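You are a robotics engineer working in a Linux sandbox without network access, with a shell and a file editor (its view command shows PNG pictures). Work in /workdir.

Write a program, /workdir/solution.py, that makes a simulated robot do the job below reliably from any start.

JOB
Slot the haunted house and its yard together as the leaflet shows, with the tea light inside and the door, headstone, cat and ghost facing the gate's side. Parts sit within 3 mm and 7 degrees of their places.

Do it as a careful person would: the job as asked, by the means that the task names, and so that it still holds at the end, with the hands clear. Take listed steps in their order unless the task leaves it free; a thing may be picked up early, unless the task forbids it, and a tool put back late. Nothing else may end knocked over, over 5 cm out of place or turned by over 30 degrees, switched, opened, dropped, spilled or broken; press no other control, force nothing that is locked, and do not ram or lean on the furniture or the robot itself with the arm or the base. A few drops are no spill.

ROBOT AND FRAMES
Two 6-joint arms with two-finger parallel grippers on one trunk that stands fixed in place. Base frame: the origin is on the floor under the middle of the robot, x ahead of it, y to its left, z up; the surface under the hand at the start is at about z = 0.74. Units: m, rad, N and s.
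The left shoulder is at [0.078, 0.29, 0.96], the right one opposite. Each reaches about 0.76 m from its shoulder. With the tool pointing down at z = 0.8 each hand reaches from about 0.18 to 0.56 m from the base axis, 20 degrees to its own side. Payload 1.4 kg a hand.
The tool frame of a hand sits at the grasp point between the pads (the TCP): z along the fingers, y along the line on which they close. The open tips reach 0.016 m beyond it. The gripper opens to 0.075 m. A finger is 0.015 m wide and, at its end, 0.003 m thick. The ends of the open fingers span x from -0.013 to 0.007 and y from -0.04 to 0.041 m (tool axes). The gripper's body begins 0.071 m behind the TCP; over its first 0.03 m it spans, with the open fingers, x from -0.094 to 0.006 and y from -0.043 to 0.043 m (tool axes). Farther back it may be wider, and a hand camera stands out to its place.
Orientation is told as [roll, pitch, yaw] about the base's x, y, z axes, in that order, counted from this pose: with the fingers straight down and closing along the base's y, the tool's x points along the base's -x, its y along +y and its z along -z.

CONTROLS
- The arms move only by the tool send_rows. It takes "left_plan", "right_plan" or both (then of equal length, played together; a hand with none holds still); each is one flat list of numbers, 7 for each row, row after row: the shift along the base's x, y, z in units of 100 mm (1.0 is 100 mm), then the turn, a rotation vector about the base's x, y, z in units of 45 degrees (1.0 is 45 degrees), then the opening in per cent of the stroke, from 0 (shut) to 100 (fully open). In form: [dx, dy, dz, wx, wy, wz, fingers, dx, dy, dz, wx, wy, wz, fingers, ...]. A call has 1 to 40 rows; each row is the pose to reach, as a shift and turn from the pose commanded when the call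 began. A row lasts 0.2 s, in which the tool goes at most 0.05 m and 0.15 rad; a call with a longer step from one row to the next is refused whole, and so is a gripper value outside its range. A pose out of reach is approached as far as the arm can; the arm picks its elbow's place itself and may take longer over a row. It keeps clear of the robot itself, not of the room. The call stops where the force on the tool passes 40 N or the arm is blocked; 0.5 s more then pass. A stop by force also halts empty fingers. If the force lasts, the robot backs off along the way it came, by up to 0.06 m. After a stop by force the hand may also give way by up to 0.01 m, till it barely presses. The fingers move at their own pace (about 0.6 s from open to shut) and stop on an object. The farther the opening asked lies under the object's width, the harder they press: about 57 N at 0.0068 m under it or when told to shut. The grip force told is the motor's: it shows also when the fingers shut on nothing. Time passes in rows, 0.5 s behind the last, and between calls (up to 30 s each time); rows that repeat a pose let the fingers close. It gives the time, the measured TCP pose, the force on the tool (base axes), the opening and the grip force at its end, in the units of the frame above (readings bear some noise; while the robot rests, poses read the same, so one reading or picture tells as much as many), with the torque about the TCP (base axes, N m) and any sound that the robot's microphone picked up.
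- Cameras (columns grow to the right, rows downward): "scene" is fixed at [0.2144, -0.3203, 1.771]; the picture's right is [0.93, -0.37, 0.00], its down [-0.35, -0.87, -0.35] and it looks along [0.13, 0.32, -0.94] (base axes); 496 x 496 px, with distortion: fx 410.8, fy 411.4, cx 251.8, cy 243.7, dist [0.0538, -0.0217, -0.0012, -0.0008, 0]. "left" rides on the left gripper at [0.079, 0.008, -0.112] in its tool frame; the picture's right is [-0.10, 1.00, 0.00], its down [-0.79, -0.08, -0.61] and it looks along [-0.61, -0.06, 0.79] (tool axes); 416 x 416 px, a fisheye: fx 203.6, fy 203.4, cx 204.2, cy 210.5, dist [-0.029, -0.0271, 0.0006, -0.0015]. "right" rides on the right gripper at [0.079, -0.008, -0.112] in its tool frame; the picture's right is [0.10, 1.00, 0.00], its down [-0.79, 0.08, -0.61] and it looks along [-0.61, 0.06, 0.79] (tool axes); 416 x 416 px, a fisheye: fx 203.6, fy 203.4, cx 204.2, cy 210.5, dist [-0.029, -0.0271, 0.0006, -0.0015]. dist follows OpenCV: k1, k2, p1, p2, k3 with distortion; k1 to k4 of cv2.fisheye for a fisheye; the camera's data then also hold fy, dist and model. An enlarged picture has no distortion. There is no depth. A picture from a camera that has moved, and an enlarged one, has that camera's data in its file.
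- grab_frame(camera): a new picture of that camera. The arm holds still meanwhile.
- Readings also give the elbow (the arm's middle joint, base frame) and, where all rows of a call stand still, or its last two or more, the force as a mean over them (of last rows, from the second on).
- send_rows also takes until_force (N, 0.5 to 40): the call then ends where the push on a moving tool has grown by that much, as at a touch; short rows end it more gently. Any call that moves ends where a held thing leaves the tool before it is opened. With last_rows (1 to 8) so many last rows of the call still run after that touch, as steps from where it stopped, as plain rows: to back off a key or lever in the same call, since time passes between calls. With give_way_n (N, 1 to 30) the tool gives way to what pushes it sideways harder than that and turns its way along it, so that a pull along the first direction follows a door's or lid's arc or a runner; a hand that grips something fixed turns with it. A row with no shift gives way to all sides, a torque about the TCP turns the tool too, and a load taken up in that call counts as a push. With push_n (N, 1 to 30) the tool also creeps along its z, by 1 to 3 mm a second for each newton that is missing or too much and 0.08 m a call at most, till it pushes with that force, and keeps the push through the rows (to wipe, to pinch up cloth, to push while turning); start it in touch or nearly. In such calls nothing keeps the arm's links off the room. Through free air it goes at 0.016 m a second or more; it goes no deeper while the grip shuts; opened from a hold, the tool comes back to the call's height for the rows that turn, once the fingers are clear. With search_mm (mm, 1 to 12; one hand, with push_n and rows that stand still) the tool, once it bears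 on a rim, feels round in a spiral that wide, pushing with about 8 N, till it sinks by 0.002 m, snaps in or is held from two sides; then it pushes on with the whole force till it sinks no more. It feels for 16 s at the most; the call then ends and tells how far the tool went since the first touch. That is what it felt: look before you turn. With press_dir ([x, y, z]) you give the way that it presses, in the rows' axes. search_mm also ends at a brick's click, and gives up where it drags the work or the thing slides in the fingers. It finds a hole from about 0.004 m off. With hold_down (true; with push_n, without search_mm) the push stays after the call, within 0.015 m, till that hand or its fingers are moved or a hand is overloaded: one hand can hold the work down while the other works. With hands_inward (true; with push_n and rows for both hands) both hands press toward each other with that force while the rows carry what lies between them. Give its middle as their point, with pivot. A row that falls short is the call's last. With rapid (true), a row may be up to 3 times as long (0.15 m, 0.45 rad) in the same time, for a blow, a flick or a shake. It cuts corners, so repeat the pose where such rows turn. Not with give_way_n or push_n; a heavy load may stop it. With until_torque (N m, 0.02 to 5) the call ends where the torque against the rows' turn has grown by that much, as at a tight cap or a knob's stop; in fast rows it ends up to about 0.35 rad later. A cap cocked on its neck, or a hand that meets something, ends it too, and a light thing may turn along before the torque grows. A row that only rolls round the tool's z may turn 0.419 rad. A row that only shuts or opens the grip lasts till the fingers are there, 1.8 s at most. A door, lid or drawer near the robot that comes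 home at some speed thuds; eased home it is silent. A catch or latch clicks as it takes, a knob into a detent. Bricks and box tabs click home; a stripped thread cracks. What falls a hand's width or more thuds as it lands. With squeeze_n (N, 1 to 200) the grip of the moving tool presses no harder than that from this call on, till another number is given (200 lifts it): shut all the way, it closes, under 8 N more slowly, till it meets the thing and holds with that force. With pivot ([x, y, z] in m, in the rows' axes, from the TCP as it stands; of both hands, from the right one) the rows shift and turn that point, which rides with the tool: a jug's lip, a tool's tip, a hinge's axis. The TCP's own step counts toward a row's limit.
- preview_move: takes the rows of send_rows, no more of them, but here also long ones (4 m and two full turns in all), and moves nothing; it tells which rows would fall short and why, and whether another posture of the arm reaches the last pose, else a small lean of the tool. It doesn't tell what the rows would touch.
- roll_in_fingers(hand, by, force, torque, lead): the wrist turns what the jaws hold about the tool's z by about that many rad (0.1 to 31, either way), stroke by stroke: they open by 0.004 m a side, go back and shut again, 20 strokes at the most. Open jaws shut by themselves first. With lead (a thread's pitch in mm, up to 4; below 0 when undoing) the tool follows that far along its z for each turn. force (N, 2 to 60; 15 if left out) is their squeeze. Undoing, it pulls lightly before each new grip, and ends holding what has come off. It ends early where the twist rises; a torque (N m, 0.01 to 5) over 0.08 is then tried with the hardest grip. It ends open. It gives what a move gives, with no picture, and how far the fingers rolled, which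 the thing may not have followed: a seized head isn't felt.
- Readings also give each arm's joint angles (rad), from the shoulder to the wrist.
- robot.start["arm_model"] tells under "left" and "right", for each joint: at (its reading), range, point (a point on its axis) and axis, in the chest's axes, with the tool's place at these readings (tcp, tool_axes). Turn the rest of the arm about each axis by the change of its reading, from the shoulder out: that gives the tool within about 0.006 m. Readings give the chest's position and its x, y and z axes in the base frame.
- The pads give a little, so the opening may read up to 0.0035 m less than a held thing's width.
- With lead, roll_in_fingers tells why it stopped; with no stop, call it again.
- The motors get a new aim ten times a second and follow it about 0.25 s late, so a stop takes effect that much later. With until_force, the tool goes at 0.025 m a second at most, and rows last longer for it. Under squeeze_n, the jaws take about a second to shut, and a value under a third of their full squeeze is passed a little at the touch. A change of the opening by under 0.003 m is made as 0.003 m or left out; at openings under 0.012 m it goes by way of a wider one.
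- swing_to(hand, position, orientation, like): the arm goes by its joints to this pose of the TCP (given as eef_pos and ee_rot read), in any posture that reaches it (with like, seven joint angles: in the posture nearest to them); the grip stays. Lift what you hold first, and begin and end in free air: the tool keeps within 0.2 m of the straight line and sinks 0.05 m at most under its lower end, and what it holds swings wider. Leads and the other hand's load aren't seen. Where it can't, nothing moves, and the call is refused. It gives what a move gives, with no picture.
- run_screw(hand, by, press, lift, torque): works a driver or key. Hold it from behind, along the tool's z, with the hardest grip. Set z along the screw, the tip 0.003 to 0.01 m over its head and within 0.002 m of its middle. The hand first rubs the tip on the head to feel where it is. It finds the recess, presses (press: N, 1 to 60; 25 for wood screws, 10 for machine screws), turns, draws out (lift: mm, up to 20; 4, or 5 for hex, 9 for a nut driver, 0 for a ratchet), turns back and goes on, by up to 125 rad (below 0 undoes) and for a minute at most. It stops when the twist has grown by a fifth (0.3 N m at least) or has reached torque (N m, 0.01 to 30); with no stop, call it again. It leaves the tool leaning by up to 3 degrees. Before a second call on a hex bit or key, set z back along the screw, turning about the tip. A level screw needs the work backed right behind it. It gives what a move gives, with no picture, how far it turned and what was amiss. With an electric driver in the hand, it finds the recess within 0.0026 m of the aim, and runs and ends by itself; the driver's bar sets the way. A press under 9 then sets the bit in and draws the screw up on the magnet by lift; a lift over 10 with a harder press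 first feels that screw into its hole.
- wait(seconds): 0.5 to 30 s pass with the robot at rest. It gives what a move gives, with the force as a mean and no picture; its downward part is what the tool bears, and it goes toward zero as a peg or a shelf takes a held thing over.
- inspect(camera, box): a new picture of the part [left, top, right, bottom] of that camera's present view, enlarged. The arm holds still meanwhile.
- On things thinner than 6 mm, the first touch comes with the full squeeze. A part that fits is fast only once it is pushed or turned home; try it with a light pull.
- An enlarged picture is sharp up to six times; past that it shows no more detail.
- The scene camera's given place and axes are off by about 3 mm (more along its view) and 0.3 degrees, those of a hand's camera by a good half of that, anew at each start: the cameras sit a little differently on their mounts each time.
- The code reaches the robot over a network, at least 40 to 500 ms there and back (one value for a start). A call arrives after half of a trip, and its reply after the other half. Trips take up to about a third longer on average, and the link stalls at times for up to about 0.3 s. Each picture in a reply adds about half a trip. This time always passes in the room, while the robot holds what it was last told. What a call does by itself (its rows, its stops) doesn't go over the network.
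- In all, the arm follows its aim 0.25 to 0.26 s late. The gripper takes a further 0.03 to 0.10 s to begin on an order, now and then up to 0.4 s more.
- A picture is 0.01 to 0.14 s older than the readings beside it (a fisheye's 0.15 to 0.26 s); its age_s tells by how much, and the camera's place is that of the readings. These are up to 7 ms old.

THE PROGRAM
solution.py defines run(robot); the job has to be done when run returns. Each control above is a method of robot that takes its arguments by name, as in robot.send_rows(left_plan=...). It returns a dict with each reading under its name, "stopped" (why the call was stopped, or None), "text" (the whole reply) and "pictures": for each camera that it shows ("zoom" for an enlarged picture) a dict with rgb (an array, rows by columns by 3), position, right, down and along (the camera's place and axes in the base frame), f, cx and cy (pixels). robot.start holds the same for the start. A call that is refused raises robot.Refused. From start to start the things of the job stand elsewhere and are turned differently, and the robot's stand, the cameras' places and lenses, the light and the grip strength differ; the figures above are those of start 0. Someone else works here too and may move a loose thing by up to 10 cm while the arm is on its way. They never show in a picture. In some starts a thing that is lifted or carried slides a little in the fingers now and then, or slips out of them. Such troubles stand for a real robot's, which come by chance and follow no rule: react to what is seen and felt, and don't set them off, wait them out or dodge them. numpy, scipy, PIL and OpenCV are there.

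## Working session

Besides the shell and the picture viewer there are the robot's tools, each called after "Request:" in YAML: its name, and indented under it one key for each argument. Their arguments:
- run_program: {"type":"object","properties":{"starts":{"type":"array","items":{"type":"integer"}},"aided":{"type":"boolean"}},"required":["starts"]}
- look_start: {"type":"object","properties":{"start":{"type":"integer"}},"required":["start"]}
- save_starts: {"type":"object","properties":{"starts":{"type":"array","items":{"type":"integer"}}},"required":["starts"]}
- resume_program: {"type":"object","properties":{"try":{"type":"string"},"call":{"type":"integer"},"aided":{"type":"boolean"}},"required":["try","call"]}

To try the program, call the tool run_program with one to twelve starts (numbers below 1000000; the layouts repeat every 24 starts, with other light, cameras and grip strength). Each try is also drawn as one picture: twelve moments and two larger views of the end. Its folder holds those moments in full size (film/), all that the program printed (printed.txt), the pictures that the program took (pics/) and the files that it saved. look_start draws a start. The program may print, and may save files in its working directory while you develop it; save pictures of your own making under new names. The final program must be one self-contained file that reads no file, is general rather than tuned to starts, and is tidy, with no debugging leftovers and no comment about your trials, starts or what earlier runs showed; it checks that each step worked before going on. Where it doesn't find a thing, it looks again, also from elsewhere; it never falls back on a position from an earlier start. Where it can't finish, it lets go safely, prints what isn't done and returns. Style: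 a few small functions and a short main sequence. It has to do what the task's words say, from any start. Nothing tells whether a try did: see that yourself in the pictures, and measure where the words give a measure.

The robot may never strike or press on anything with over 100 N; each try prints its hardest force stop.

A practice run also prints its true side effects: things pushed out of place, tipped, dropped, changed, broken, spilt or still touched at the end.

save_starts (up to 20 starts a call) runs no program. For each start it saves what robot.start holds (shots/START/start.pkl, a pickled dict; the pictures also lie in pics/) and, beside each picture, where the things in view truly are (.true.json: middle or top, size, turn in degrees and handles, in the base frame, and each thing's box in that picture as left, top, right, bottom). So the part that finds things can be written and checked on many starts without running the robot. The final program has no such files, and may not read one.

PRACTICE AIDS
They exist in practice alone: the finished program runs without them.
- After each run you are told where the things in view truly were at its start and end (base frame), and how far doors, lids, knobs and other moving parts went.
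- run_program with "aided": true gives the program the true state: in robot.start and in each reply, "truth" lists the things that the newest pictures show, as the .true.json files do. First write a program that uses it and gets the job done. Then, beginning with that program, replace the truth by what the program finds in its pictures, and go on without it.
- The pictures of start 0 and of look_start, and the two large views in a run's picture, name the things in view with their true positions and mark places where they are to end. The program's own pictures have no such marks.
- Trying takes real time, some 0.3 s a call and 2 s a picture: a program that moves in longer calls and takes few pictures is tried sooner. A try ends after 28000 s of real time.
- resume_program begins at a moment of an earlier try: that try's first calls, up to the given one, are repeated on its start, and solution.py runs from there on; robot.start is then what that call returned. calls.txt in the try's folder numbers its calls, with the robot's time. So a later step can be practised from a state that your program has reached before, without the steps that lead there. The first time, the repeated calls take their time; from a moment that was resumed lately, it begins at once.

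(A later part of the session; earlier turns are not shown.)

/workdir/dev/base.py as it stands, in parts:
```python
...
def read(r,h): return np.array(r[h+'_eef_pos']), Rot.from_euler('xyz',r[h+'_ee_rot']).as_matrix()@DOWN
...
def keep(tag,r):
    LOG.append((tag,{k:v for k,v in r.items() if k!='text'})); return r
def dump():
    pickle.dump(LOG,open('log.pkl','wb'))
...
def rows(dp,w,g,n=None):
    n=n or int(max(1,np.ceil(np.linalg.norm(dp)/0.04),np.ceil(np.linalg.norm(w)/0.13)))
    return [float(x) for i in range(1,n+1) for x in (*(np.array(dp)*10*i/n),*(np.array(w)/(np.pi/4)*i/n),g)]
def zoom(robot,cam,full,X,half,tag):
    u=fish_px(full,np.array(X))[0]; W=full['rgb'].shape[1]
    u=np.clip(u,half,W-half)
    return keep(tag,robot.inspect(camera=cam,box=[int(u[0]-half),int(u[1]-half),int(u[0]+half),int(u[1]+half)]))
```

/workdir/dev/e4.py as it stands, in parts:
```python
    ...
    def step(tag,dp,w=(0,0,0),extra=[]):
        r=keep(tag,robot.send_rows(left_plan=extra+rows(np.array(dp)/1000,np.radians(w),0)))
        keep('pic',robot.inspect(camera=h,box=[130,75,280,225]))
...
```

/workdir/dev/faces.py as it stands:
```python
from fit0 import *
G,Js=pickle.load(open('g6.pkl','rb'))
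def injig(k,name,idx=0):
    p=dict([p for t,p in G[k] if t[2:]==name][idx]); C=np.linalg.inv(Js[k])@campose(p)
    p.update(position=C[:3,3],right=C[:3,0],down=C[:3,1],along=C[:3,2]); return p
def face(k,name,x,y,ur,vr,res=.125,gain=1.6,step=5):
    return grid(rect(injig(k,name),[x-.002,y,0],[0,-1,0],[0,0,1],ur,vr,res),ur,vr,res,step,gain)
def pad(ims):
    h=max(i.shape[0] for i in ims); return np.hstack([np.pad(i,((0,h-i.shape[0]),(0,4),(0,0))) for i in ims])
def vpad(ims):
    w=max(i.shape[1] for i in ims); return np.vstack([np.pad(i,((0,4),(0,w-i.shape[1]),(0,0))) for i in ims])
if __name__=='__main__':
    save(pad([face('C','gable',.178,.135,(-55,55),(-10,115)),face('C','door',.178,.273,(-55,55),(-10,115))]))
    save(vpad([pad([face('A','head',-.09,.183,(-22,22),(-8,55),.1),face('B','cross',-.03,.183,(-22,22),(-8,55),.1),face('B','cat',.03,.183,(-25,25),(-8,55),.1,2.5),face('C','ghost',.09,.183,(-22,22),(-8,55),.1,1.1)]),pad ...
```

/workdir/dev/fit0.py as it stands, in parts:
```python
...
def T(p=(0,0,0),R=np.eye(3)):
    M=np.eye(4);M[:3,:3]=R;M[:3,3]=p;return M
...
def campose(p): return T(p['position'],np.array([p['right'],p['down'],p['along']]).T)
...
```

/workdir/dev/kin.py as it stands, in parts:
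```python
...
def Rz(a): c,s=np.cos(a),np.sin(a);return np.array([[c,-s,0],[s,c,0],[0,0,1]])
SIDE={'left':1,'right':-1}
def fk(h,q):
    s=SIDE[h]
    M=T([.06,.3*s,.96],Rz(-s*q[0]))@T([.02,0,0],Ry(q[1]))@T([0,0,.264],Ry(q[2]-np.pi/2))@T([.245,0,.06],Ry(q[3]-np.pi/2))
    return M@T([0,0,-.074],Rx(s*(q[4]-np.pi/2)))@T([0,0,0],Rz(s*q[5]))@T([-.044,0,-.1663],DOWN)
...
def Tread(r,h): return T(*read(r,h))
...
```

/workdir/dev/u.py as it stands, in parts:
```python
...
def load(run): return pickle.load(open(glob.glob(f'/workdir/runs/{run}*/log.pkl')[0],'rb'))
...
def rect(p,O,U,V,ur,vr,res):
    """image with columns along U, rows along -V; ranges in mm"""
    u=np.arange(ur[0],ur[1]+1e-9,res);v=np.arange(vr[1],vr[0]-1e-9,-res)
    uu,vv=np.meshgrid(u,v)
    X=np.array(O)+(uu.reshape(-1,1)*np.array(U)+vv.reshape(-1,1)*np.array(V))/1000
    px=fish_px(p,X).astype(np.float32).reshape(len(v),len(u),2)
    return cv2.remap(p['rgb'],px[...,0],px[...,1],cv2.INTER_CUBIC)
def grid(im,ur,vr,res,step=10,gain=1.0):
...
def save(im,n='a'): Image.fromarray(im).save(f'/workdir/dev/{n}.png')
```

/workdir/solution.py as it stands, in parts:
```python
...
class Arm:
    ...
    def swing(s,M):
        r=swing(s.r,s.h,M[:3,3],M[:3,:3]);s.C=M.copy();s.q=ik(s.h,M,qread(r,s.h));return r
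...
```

```bash
cd /workdir
cat > dev/e6.py <<'E'
import sys; sys.path.insert(0,'/workdir/dev')
from kin import *
def run(robot):
    keep('start',robot.start)
    S=robot.start['pictures']['scene'];h='left'
    P=np.array([.36,.22,1.0]);v=P-S['position'];v/=np.linalg.norm(v)
    x=np.cross(v,[0,0,1]);x/=np.linalg.norm(x); z=np.cross(v,x); z*=-np.sign(z[2])
    swing(robot,'right',[0.25,-0.42,1.0],ori())
    for tag,y in [('side',-v),('front',np.cross(z,v)),('back',-np.cross(z,v))]:
        R=np.array([np.cross(y,z),y,z]).T
        try: r=swing(robot,h,P,R)
        except robot.Refused as e: print(tag,e);continue
        for g in (100,6):
            r=keep('r',robot.send_rows(left_plan=rows([0,0,0],[0,0,0],g,5)))
            zoom(robot,'scene',S,P-z*.07,75,f'{tag}{g}')
            zoom(robot,'scene',S,P-z*.02,42,f'{tag}{g}z')
            if tag=='side': keep('own',robot.inspect(camera=h,box=[130,150,280,300]))
    dump()
E
cp dev/e6.py solution.py
```

```text
(no output)
```

Request:
run_program:
  starts: [1]

```text
start 1: the program ran to its end; ended at 2 s after 4 calls; force stops 0; side effects: none; picture: runs/009_start1/film.png
truly, at the start (base frame, m): door wall middle [0.518, 0.153, 0.802], turned -90.0 degrees; stone gable wall middle [0.518, 0.015, 0.802], turned -90.0 degrees; window wall middle [0.45, 0.153, 0.777], turned -90.0 degrees; window wall middle [0.392, 0.153, 0.777], turned -90.0 degrees; gabled roof middle [0.496, -0.383, 0.784], turned -36.0 degrees; square tower middle [0.274, -0.29, 0.804], turned -143.0 degrees; tower spire middle [0.37, -0.32, 0.779], turned -90.0 degrees; battery tea light middle [0.375, -0.384, 0.767], turned -14.0 degrees; tree trunk middle [0.503, -0.095, 0.798], turned -90.0 degrees; tree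 top middle [0.5, -0.18, 0.8], turned -90.0 degrees; picket fence middle [0.33, 0.153, 0.768], turned -90.0 degrees; picket fence middle [0.282, 0.153, 0.768], turned -90.0 degrees; yard gate middle [0.235, 0.153, 0.775], turned -90.0 degrees; round headstone middle [0.25, 0.063, 0.77], turned -90.0 degrees; grave cross middle [0.31, 0.063, 0.773], turned -90.0 degrees; little ghost middle [0.43, 0.063, 0.773], turned -90.0 degrees
truly, at the end (base frame, m): door wall middle [0.518, 0.153, 0.802], turned -90.0 degrees; stone gable wall middle [0.518, 0.015, 0.802], turned -90.0 degrees; window wall middle [0.45, 0.153, 0.777], turned -90.0 degrees; window wall middle [0.392, 0.153, 0.777], turned -90.0 degrees; gabled roof middle [0.496, -0.383, 0.784], turned -36.0 degrees; square tower middle [0.274, -0.29, 0.804], turned -143.0 degrees; tower spire middle [0.37, -0.32, 0.779], turned -90.0 degrees; battery tea light middle [0.375, -0.384, 0.767], turned -14.0 degrees; tree trunk middle [0.503, -0.095, 0.798], turned -90.0 degrees; tree top middle [0.5, -0.18, 0.8], turned -90.0 degrees; picket fence middle [0.33, 0.153, 0.768], turned -90.0 degrees; picket fence middle [0.282, 0.153, 0.768], turned -90.0 degrees; yard gate middle [0.235, 0.153, 0.775], turned -90.0 degrees; round headstone middle [0.25, 0.063, 0.77], turned -90.0 degrees; grave cross middle [0.31, 0.063, 0.773], turned -90.0 degrees; little ghost middle [0.43, 0.063, 0.773], turned -90.0 degrees
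side it found no way there; nothing moved
front it found no way there; nothing moved
back it found no way there; nothing moved
```

```bash
cd /workdir; cat >> dev/kin.py <<'E'
LIM=np.array([[-2.583,3.019],[-1.536,2.059],[.035,3.054],[-1.536,1.536],[.035,3.107],[-2.059,2.059]])
def aik(h,M):
    s=SIDE[h];R=M[:3,:3]@DOWN;w=M[:3,3]+R@[.044,0,.1663]-[.06,.3*s,.96]
    az=np.arctan2(w[1],w[0]);R=Rz(-az)@R
    th=np.arctan2(R[0,2],R[2,2]);a=np.arcsin(-R[1,2]);roll=np.arctan2(R[1,0],R[1,1])
    x=np.hypot(w[0],w[1])-.02+.074*np.sin(th);z=w[2]+.074*np.cos(th)
    l1,l2=.264,np.hypot(.245,.06);c=(x*x+z*z-l1*l1-l2*l2)/(2*l1*l2)
    if abs(c)>=1: return None
    b=np.arccos(c);q1=np.arctan2(x,z)-np.arctan2(l2*np.sin(b),l1+l2*c);q2=b+np.arctan2(.06,.245)
    return np.array([-s*az,q1,q2,th-q1-q2+np.pi,np.pi/2+s*a,s*roll])
def margin(q): return -1 if q is None else min((q-LIM[:,0]).min(),(LIM[:,1]-q).min())
E
cat > dev/t.py <<'E'
from kin import *
for h in SIDE:
    for i in range(3):
        q=np.random.uniform([-1,0,.5,0,1,-1],[1,1,2,1.5,2,1]);print(np.abs(aik(h,fk(h,q))-q).max())
S=pickle.load(open('../shots/1/start.pkl','rb'))['pictures']['scene']
for P in ([.45,.32,.95],[.42,.36,.93],[.45,.25,.95]):
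    P=np.array(P);v=P-S['position'];v/=np.linalg.norm(v)
    x=np.cross(v,[0,0,1]);x/=np.linalg.norm(x); z=np.cross(v,x); z*=-np.sign(z[2])
    z=rv(v*.5)@z
    for y in (-v,v,np.cross(z,v),-np.cross(z,v)):
        q=aik('left',T(P,np.array([np.cross(y,z),y,z]).T));print(P,z,q,margin(q))
E
cd dev; python3 t.py
```

```text
6.661338147750939e-16
2.3314683517128287e-15
2.220446049250313e-16
6.661338147750939e-16
2.4424906541753444e-15
7.771561172376096e-16
[0.45 0.32 0.95] [ 0.3265  0.6953 -0.6403] [0.2612 0.424  1.6123 0.8962 2.428  0.1992] 0.6397852822569123
[0.45 0.32 0.95] [ 0.3265  0.6953 -0.6403] [ 0.2981  0.1793  2.064   0.7314  2.4349 -2.8867] -0.8276718237447787
[0.45 0.32 0.95] [ 0.3265  0.6953 -0.6403] [0.1937 0.1876 1.8707 0.7999 2.4115 1.671 ] 0.38796173014021207
[0.45 0.32 0.95] [ 0.3265  0.6953 -0.6403] [ 0.354   0.4187  1.805   0.8164  2.4424 -1.2302] 0.6646484813498352
[0.42 0.36 0.93] [ 0.3415  0.7152 -0.6098] [0.1894 0.2855 1.92   0.6181 2.4444 0.0282] 0.6625764088540347
[0.42 0.36 0.93] [ 0.3415  0.7152 -0.6098] [ 0.1954  0.0478  2.3349  0.4476  2.4463 -3.1045] -1.0454962001575887
[0.42 0.36 0.93] [ 0.3415  0.7152 -0.6098] [0.0973 0.0528 2.1355 0.5359 2.4113 1.4677] 0.5912586081802527
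[0.42 0.36 0.93] [ 0.3415  0.7152 -0.6098] [ 0.2797  0.2954  2.106   0.5289  2.4681 -1.4047] 0.6388997742117728
[0.45 0.25 0.95] [ 0.3479  0.658  -0.6678] [0.4159 0.5249 1.4356 1.1028 2.4076 0.4069] 0.4332062352428294
[0.45 0.25 0.95] [ 0.3479  0.658  -0.6678] [ 0.4867  0.2909  1.9015  0.9495  2.4103 -2.6288] -0.5698434216375858
[0.45 0.25 0.95] [ 0.3479  0.658  -0.6678] [0.3717 0.278  1.7359 1.0008 2.4031 1.9123] 0.146682179078232
[0.45 0.25 0.95] [ 0.3479  0.658  -0.6678] [ 0.5154  0.5302  1.609   1.0349  2.4099 -1.0151] 0.501147451472439
```

```bash
cd /workdir; sed -i 's/P=np.array(\[.36,.22,1.0\])/P=np.array([.45,.32,.95])/; s/z\*=-np.sign(z\[2\])/z*=-np.sign(z[2]); z=rv(v*.5)@z/' dev/e6.py; cp dev/e6.py solution.py
```

```text
(no output)
```

Request:
run_program:
  starts: [1]

```text
start 1: the program ran to its end; ended at 20 s after 24 calls; force stops 0; side effects: none; picture: runs/010_start1/film.png
truly, at the start (base frame, m): door wall middle [0.518, 0.153, 0.802], turned -90.0 degrees; stone gable wall middle [0.518, 0.015, 0.802], turned -90.0 degrees; window wall middle [0.45, 0.153, 0.777], turned -90.0 degrees; window wall middle [0.392, 0.153, 0.777], turned -90.0 degrees; gabled roof middle [0.496, -0.383, 0.784], turned -36.0 degrees; square tower middle [0.274, -0.29, 0.804], turned -143.0 degrees; tower spire middle [0.37, -0.32, 0.779], turned -90.0 degrees; battery tea light middle [0.375, -0.384, 0.767], turned -14.0 degrees; tree trunk middle [0.503, -0.095, 0.798], turned -90.0 degrees; tree top middle [0.5, -0.18, 0.8], turned -90.0 degrees; picket fence middle [0.33, 0.153, 0.768], turned -90.0 degrees; picket fence middle [0.282, 0.153, 0.768], turned -90.0 degrees; yard gate middle [0.235, 0.153, 0.775], turned -90.0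 degrees; round headstone middle [0.25, 0.063, 0.77], turned -90.0 degrees; grave cross middle [0.31, 0.063, 0.773], turned -90.0 degrees; little ghost middle [0.43, 0.063, 0.773], turned -90.0 degrees
truly, at the end (base frame, m): door wall middle [0.518, 0.153, 0.802], turned -90.0 degrees; stone gable wall middle [0.518, 0.015, 0.802], turned -90.0 degrees; window wall middle [0.45, 0.153, 0.777], turned -90.0 degrees; window wall middle [0.392, 0.153, 0.777], turned -90.0 degrees; gabled roof middle [0.496, -0.383, 0.784], turned -36.0 degrees; square tower middle [0.274, -0.29, 0.804], turned -143.0 degrees; tower spire middle [0.37, -0.32, 0.779], turned -90.0 degrees; battery tea light middle [0.375, -0.384, 0.767], turned -14.0 degrees; tree trunk middle [0.503, -0.095, 0.798], turned -90.0 degrees; tree top middle [0.5, -0.18, 0.8], turned -90.0 degrees; picket fence middle [0.33, 0.153, 0.768], turned -90.0 degrees; picket fence middle [0.282, 0.153, 0.768], turned -90.0 degrees; yard gate middle [0.235, 0.153, 0.775], turned -90.0 degrees; round headstone middle [0.25, 0.063, 0.77], turned -90.0 degrees; grave cross middle [0.31, 0.063, 0.773], turned -90.0 degrees; little ghost middle [0.43, 0.063, 0.773], turned -90.0 degrees
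```

```bash
cd /workdir/dev; cat > t.py <<'E'
from kin import *
from faces import pad,vpad
L=load('010');ims={}
for e in L:
    if e[0]=='r': M=Tread(e[1],'left')
    elif e[0]=='own': pass
    elif e[0]!='start':
        p=pic(e);U=M[:3,0] if 'side' in e[0] else M[:3,1]
        if e[0][-1]!='z': ur,vr,res=((-130,110) if 'side' in e[0] else (-80,80)),(-30,230),.35
        else: ur,vr,res=(-70,60),(-30,90),.25
        ims[e[0]]=grid(rect(p,M[:3,3],U,-M[:3,2],ur,vr,res),ur,vr,res,10 if e[0][-1]=='z' else 20,2.2)
print(ims.keys())
save(vpad([pad([ims[k] for k in('side6','front100','front6')]),pad([ims[k] for k in('side6z','front6z','back100z')])]))
E
python3 t.py
```

```text
dict_keys(['side100', 'side100z', 'side6', 'side6z', 'front100', 'front100z', 'front6', 'front6z', 'back100', 'back100z', 'back6', 'back6z'])
```

View /workdir/dev/a.png

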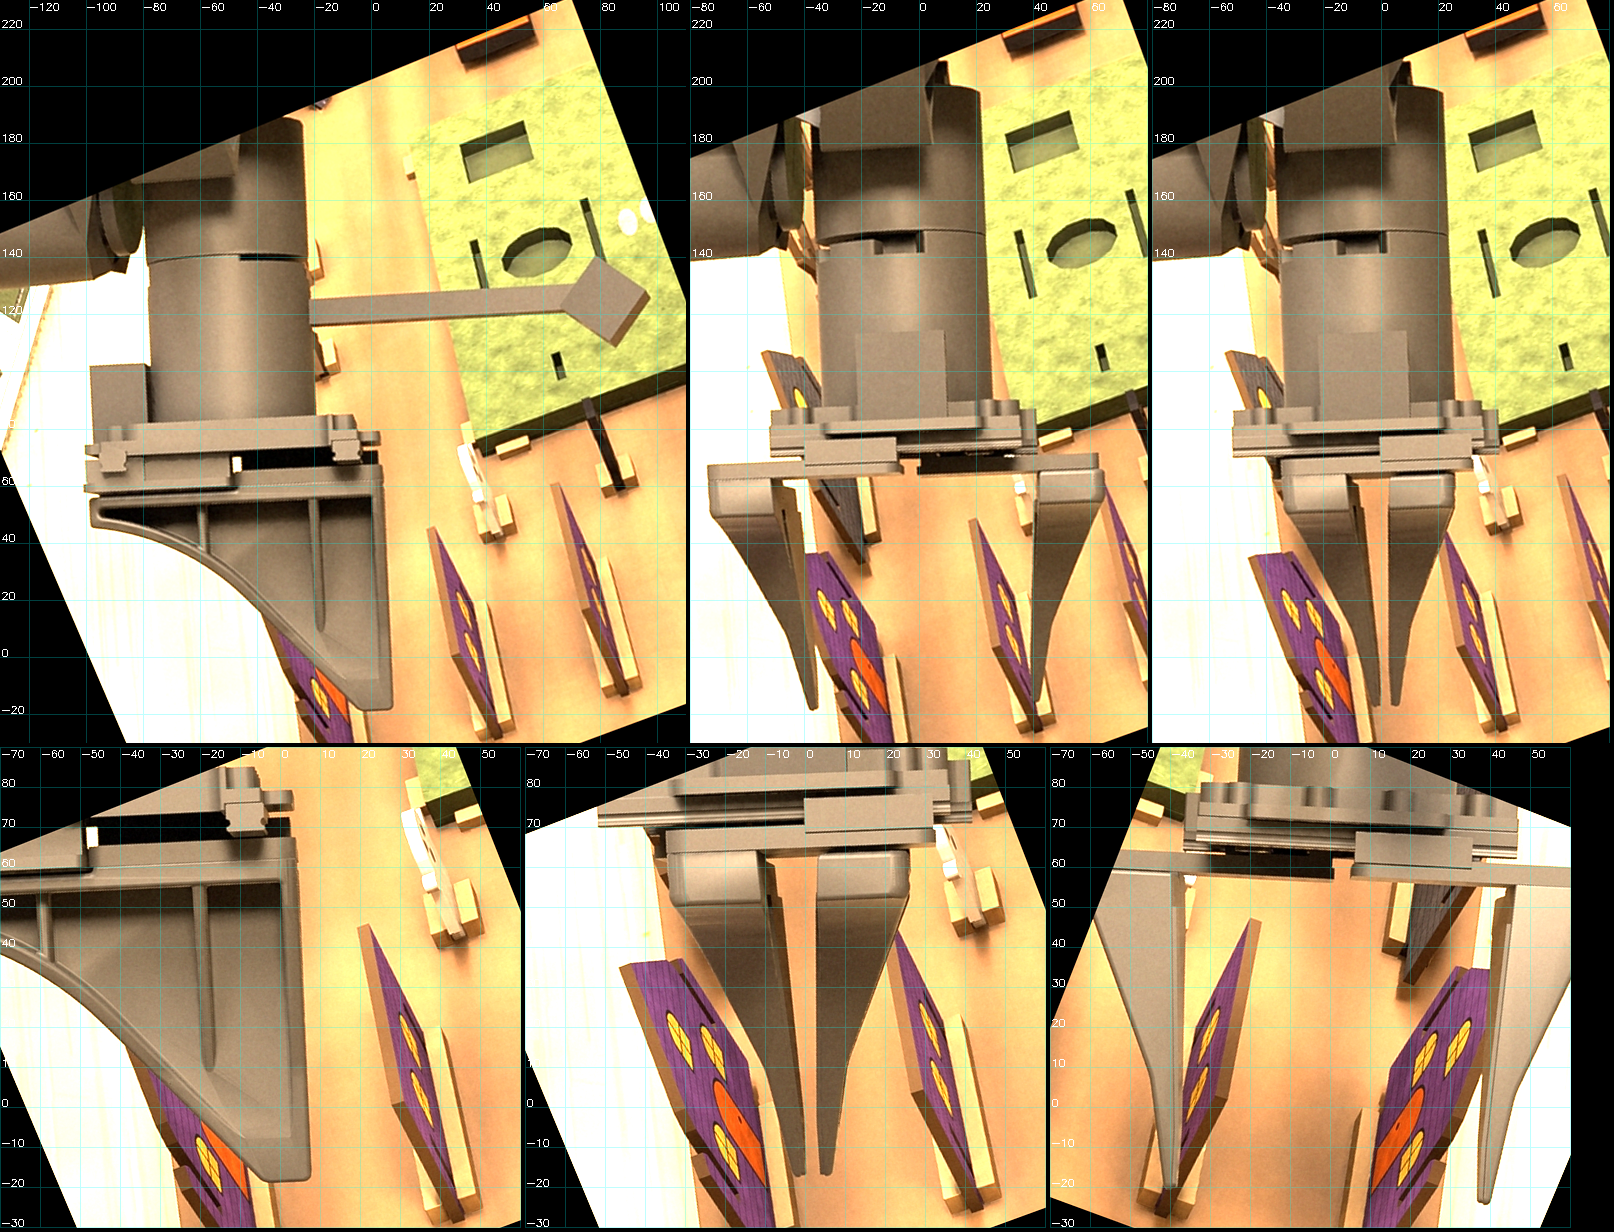

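```bash
cd /workdir/dev; mkdir -p src; cat > src/a_geom.py <<'E'
"""Builds the haunted house of the leaflet.

Every part has a small solid model. The cameras are located against the board's and the plate's edges, the parts
against their own, so the soft arms are steered by what is seen and not by what their motors read.
Poses are 4 x 4 matrices in metres; the models' measures are millimetres.
"""
import itertools

import cv2
import numpy as np
from scipy.spatial import ConvexHull

MM = 0.001
DEG = np.pi / 180
X, Y, Z = np.eye(3)
inv = np.linalg.inv


class Trouble(Exception):
    """A step did not work."""


# ---------------------------------------------------------------- poses

def rot(vector):
    return cv2.Rodrigues(np.asarray(vector, float))[0]


def rotvec(R):
    axis = np.array([R[2, 1] - R[1, 2], R[0, 2] - R[2, 0], R[1, 0] - R[0, 1]]) / 2
    sin, cos = np.linalg.norm(axis), (np.trace(R) - 1) / 2
    if sin < 1e-4:
        return axis if cos > 0 else cv2.Rodrigues(R)[0].ravel()
    return axis / sin * np.arctan2(sin, cos)


def pose(place=(0, 0, 0), turn=(0, 0, 0)):
    """A pose from a place and a rotation vector or matrix."""
    T = np.eye(4)
    T[:3, :3] = turn if np.ndim(turn) == 2 else rot(turn)
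    T[:3, 3] = place
    return T


def apply(T, points):
    return points @ T[:3, :3].T + T[:3, 3]


def gap(A, B):
    """The shift and turn that lead from pose B to pose A, in the outer frame's axes."""
    return np.r_[A[:3, 3] - B[:3, 3], rotvec(A[:3, :3] @ B[:3, :3].T)]


def moved(T, step):
    return pose(T[:3, 3] + step[:3], rot(step[3:]) @ T[:3, :3])


def raised(T, height):
    return pose(Z * height) @ T


def skew(v):
    return np.array([[0, -v[2], v[1]], [v[2], 0, -v[0]], [-v[1], v[0], 0]])


def unit(v):
    return v / (np.linalg.norm(v, axis=-1, keepdims=True) + 1e-12)


def spread(shift, turn):
    """A pose's covariance from its spread in mm and degrees (one value or three each)."""
    return np.diag(np.r_[np.ones(3) * shift * MM, np.ones(3) * turn * DEG] ** 2)


# ---------------------------------------------------------------- solids

class Solid:
    """A union of convex pieces, with points sampled along its edges."""

    def __init__(self, pieces, step=2.0):
        hulls = [ConvexHull(np.array(piece, float) * MM) for piece in pieces]
        self.corners = np.vstack([hull.points for hull in hulls])
        self.middle = (self.corners.min(0) + self.corners.max(0)) / 2
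        self.radius = np.linalg.norm(self.corners - self.middle, axis=1).max()
        planes = [np.unique(hull.equations.round(7) + 0.0, axis=0) for hull in hulls]
        self.planes = np.vstack(planes)
        self.starts = np.cumsum([0] + [len(p) for p in planes[:-1]])
        samples = []
        for k, hull in enumerate(hulls):
            own = np.array(list(edge_samples(hull, step * MM)))
            depths = self.piece_distances(own[:, 0])
            depths[:, k] = 1
            samples.append(own[depths.min(1) > 0.02 * MM])
        self.points, self.tangents, self.face_a, self.face_b = np.vstack(samples).transpose(1, 0, 2)
        self.dark_side = np.zeros_like(self.points)

    def piece_distances(self, points):
        return np.maximum.reduceat(points @ self.planes[:, :3].T + self.planes[:, 3], self.starts, axis=1)

    def distance(self, points):
        """How far points lie outside at least; below zero inside."""
        return self.piece_distances(points).min(1)

    def hides(self, eye, points, margin):
        """Which points the solid, grown by margin, hides from the eye."""
        rays = points - eye
        nearest = np.clip(rays @ (self.middle - eye) / (rays ** 2).sum(1), 0, 1)
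        near = np.linalg.norm(eye + rays * nearest[:, None] - self.middle, axis=1) < self.radius + 2 * abs(margin)
        slope = rays[near] @ self.planes[:, :3].T
        cut = -(self.planes[:, :3] @ eye + self.planes[:, 3] - margin) / np.where(abs(slope) < 1e-12, 1e-12, slope)
        enter = np.maximum.reduceat(np.where(slope <= -1e-12, cut, 0), self.starts, axis=1)
        leave = np.minimum.reduceat(np.where(slope > -1e-12, cut, 1), self.starts, axis=1)
        near[near] = (np.maximum(enter, 0) < np.minimum(leave, 1)).any(1)
        return near

    def showing(self, eye):
        """Which edge points face the eye as an outline or as a sharp crease."""
        toward = unit(eye - self.points)
        a, b = (self.face_a * toward).sum(1), (self.face_b * toward).sum(1)
        sharp = (self.face_a * self.face_b).sum(1) < 0.8
        return (a * b < 0) | (sharp & (np.minimum(a, b) > 0.06))


def edge_samples(hull, step):
    for face, neighbours in enumerate(hull.neighbors):
        for corner, other in enumerate(neighbours):
            a, b = hull.equations[[face, other], :3]
            if other > face and a @ b < 0.9999:
                p, q = hull.points[np.delete(hull.simplices[face], corner)]
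                count = max(1, round(np.linalg.norm(q - p) / step))
                for share in (np.arange(count) + 0.5) / count:
                    yield p + (q - p) * share, unit(q - p), a, b


def box(xs, ys, zs):
    return list(itertools.product(xs, ys, zs))


def block(x, y, depth, width, zs):
    return box((x - depth / 2, x + depth / 2), (y - width / 2, y + width / 2), zs)


def lathe(rings, sides=12, x=0, y=0):
    """A round piece from its (radius, height) rings."""
    angles = (np.arange(sides) + 0.5) * 2 * np.pi / sides
    return [(x + r * np.cos(a), y + r * np.sin(a), z) for r, z in rings for a in angles]


def sheet(*outlines, step=1.5):
    """A flat part, 4 mm thick along x, from convex outlines in (y, z)."""
    return Solid([[(x, y, z) for x in (-2, 2) for y, z in outline] for outline in outlines], step)


def rect(y0, y1, z0, z1):
    return [(y0, z0), (y1, z0), (y1, z1), (y0, z1)]


def mirrored(outline):
    return [(-y, z) for y, z in outline]


def both(*outlines):
    return [*outlines, *map(mirrored, outlines)]


def even(*half):
    return [*half, *mirrored(half)]


def oval(y, z, a, b):
    return [(y + a * np.cos(t), z + b * np.sin(t)) for t in np.arange(20) * np.pi / 10]


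def bough(p, q, width):
    side = unit(np.array([q[1] - p[1], p[0] - q[0]], float)) * width / 2
    return [p + side, p - side, q + side, q - side]


def picket(y, width, z0, z1, tip):
    return [*rect(y - width / 2, y + width / 2, z0, z1 - tip), (y, z1)]
E
cat > t.py <<'E'
from faces import *
S=[dict(p) for t,p in G['S']]
def inj(p,J):
    p=dict(p);C=np.linalg.inv(J)@campose(p);p.update(position=C[:3,3],right=C[:3,0],down=C[:3,1],along=C[:3,2]);return p
out=[]
for k,z in [('A',.008),('D',.008)]:
    ur,vr=(-345,-100),(-135,80)
    ims=[rect(inj(p,Js[k]),[0,0,z],[0,-1,0],[1,0,0],ur,vr,.28) for t,p in G[k]]
    im=ims[0]
    for i in ims[1:][::-1]: im=np.where(i.sum(2,keepdims=True)>0,i,im)
    out.append(grid(im,ur,vr,.28,10,1.4))
save(pad(out))
E
python3 t.py
```

```text
(no output)
```

View /workdir/dev/a.png

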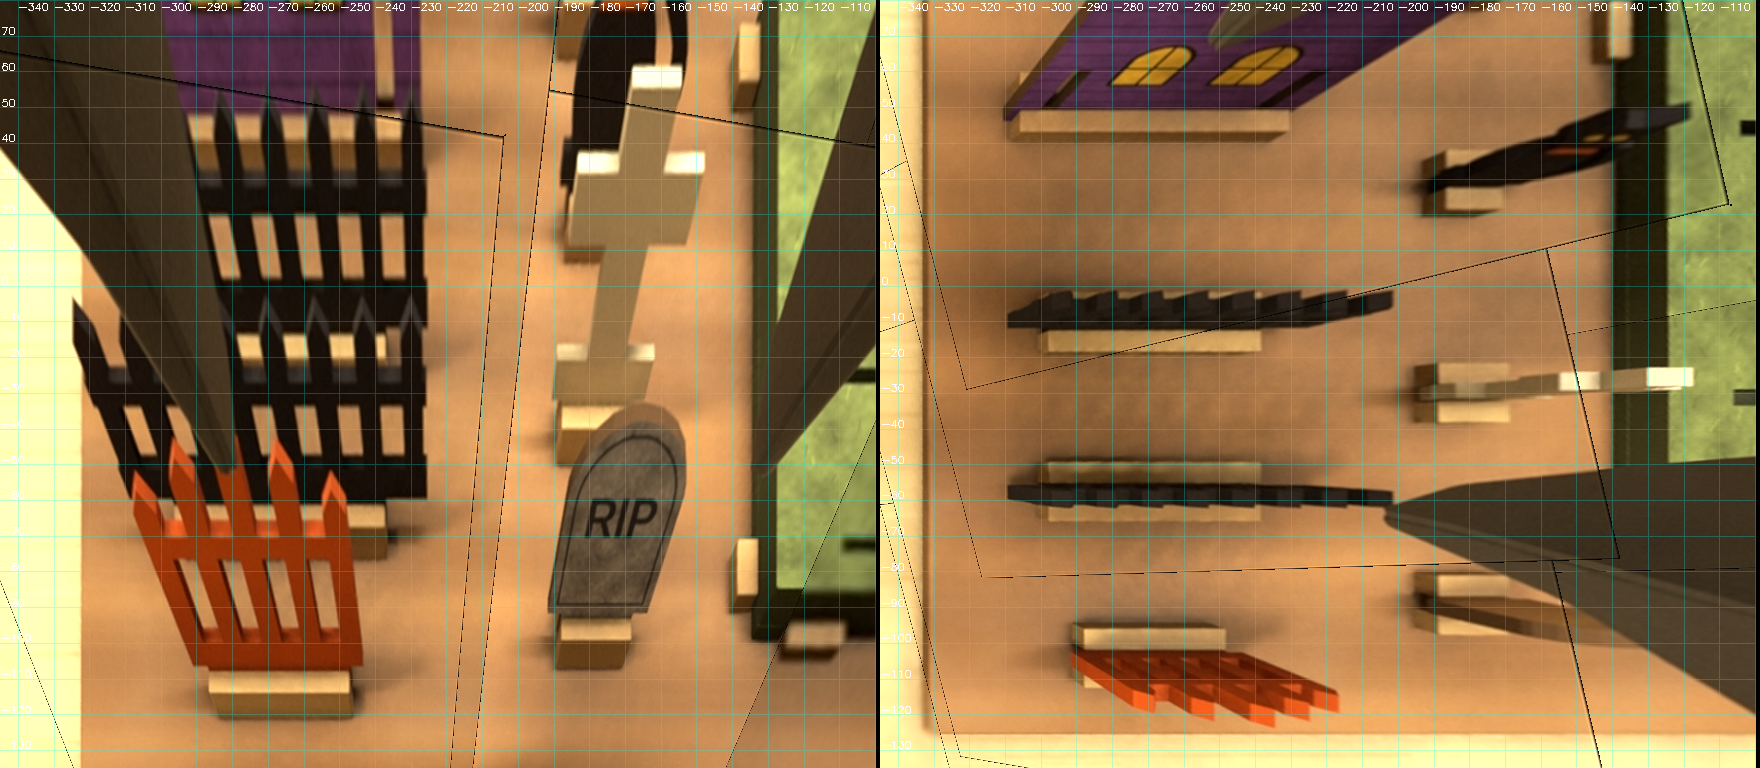

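```bash
cd /workdir; ls; ls dev dev/src runs; cat dev/src/a_geom.py
```

```text
dev
pics
runs
shots
solution.py
start0
dev:
__pycache__
a.png
b.png
base.py
e1.py
e2.py
e3.py
e4.py
e5.py
e6.py
faces.py
fit0.py
g6.pkl
k1.py
kin.py
m1.py
mont.py
sc0.png
sc12.png
src
t.py
u.py

dev/src:
a_geom.py

runs:
002_start1
003_start11
004_start0
005_start0
006_start2
007_start0
008_start0
009_start1
010_start1
"""Builds the haunted house of the leaflet.

Every part has a small solid model. The cameras are located against the board's and the plate's edges, the parts
against their own, so the soft arms are steered by what is seen and not by what their motors read.
Poses are 4 x 4 matrices in metres; the models' measures are millimetres.
"""
import itertools

import cv2
import numpy as np
from scipy.spatial import ConvexHull

MM = 0.001
DEG = np.pi / 180
X, Y, Z = np.eye(3)
inv = np.linalg.inv


class Trouble(Exception):
    """A step did not work."""


# ---------------------------------------------------------------- poses

def rot(vector):
    return cv2.Rodrigues(np.asarray(vector, float))[0]


def rotvec(R):
    axis = np.array([R[2, 1] - R[1, 2], R[0, 2] - R[2, 0], R[1, 0] - R[0, 1]]) / 2
    sin, cos = np.linalg.norm(axis), (np.trace(R) - 1) / 2
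    if sin < 1e-4:
        return axis if cos > 0 else cv2.Rodrigues(R)[0].ravel()
    return axis / sin * np.arctan2(sin, cos)


def pose(place=(0, 0, 0), turn=(0, 0, 0)):
    """A pose from a place and a rotation vector or matrix."""
    T = np.eye(4)
    T[:3, :3] = turn if np.ndim(turn) == 2 else rot(turn)
    T[:3, 3] = place
    return T


def apply(T, points):
    return points @ T[:3, :3].T + T[:3, 3]


def gap(A, B):
    """The shift and turn that lead from pose B to pose A, in the outer frame's axes."""
    return np.r_[A[:3, 3] - B[:3, 3], rotvec(A[:3, :3] @ B[:3, :3].T)]


def moved(T, step):
    return pose(T[:3, 3] + step[:3], rot(step[3:]) @ T[:3, :3])


def raised(T, height):
    return pose(Z * height) @ T


def skew(v):
    return np.array([[0, -v[2], v[1]], [v[2], 0, -v[0]], [-v[1], v[0], 0]])


def unit(v):
    return v / (np.linalg.norm(v, axis=-1, keepdims=True) + 1e-12)


def spread(shift, turn):
    """A pose's covariance from its spread in mm and degrees (one value or three each)."""
    return np.diag(np.r_[np.ones(3) * shift * MM, np.ones(3) * turn * DEG] ** 2)


# ---------------------------------------------------------------- solids

class Solid:
    """A union of convex pieces, with points sampled along its edges."""

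    def __init__(self, pieces, step=2.0):
        hulls = [ConvexHull(np.array(piece, float) * MM) for piece in pieces]
        self.corners = np.vstack([hull.points for hull in hulls])
        self.middle = (self.corners.min(0) + self.corners.max(0)) / 2
        self.radius = np.linalg.norm(self.corners - self.middle, axis=1).max()
        planes = [np.unique(hull.equations.round(7) + 0.0, axis=0) for hull in hulls]
        self.planes = np.vstack(planes)
        self.starts = np.cumsum([0] + [len(p) for p in planes[:-1]])
        samples = []
        for k, hull in enumerate(hulls):
            own = np.array(list(edge_samples(hull, step * MM)))
            depths = self.piece_distances(own[:, 0])
            depths[:, k] = 1
            samples.append(own[depths.min(1) > 0.02 * MM])
        self.points, self.tangents, self.face_a, self.face_b = np.vstack(samples).transpose(1, 0, 2)
        self.dark_side = np.zeros_like(self.points)

    def piece_distances(self, points):
        return np.maximum.reduceat(points @ self.planes[:, :3].T + self.planes[:, 3], self.starts, axis=1)

    def distance(self, points):
        """How far points lie outside at least; below zero inside."""
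        return self.piece_distances(points).min(1)

    def hides(self, eye, points, margin):
        """Which points the solid, grown by margin, hides from the eye."""
        rays = points - eye
        nearest = np.clip(rays @ (self.middle - eye) / (rays ** 2).sum(1), 0, 1)
        near = np.linalg.norm(eye + rays * nearest[:, None] - self.middle, axis=1) < self.radius + 2 * abs(margin)
        slope = rays[near] @ self.planes[:, :3].T
        cut = -(self.planes[:, :3] @ eye + self.planes[:, 3] - margin) / np.where(abs(slope) < 1e-12, 1e-12, slope)
        enter = np.maximum.reduceat(np.where(slope <= -1e-12, cut, 0), self.starts, axis=1)
        leave = np.minimum.reduceat(np.where(slope > -1e-12, cut, 1), self.starts, axis=1)
        near[near] = (np.maximum(enter, 0) < np.minimum(leave, 1)).any(1)
        return near

    def showing(self, eye):
        """Which edge points face the eye as an outline or as a sharp crease."""
        toward = unit(eye - self.points)
        a, b = (self.face_a * toward).sum(1), (self.face_b * toward).sum(1)
        sharp = (self.face_a * self.face_b).sum(1) < 0.8
        return (a * b < 0) | (sharp & (np.minimum(a, b) > 0.06))


def edge_samples(hull, step):
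    for face, neighbours in enumerate(hull.neighbors):
        for corner, other in enumerate(neighbours):
            a, b = hull.equations[[face, other], :3]
            if other > face and a @ b < 0.9999:
                p, q = hull.points[np.delete(hull.simplices[face], corner)]
                count = max(1, round(np.linalg.norm(q - p) / step))
                for share in (np.arange(count) + 0.5) / count:
                    yield p + (q - p) * share, unit(q - p), a, b


def box(xs, ys, zs):
    return list(itertools.product(xs, ys, zs))


def block(x, y, depth, width, zs):
    return box((x - depth / 2, x + depth / 2), (y - width / 2, y + width / 2), zs)


def lathe(rings, sides=12, x=0, y=0):
    """A round piece from its (radius, height) rings."""
    angles = (np.arange(sides) + 0.5) * 2 * np.pi / sides
    return [(x + r * np.cos(a), y + r * np.sin(a), z) for r, z in rings for a in angles]


def sheet(*outlines, step=1.5):
    """A flat part, 4 mm thick along x, from convex outlines in (y, z)."""
    return Solid([[(x, y, z) for x in (-2, 2) for y, z in outline] for outline in outlines], step)


def rect(y0, y1, z0, z1):
    return [(y0, z0), (y1, z0), (y1, z1), (y0, z1)]


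def mirrored(outline):
    return [(-y, z) for y, z in outline]


def both(*outlines):
    return [*outlines, *map(mirrored, outlines)]


def even(*half):
    return [*half, *mirrored(half)]


def oval(y, z, a, b):
    return [(y + a * np.cos(t), z + b * np.sin(t)) for t in np.arange(20) * np.pi / 10]


def bough(p, q, width):
    side = unit(np.array([q[1] - p[1], p[0] - q[0]], float)) * width / 2
    return [p + side, p - side, q + side, q - side]


def picket(y, width, z0, z1, tip):
    return [*rect(y - width / 2, y + width / 2, z0, z1 - tip), (y, z1)]
```

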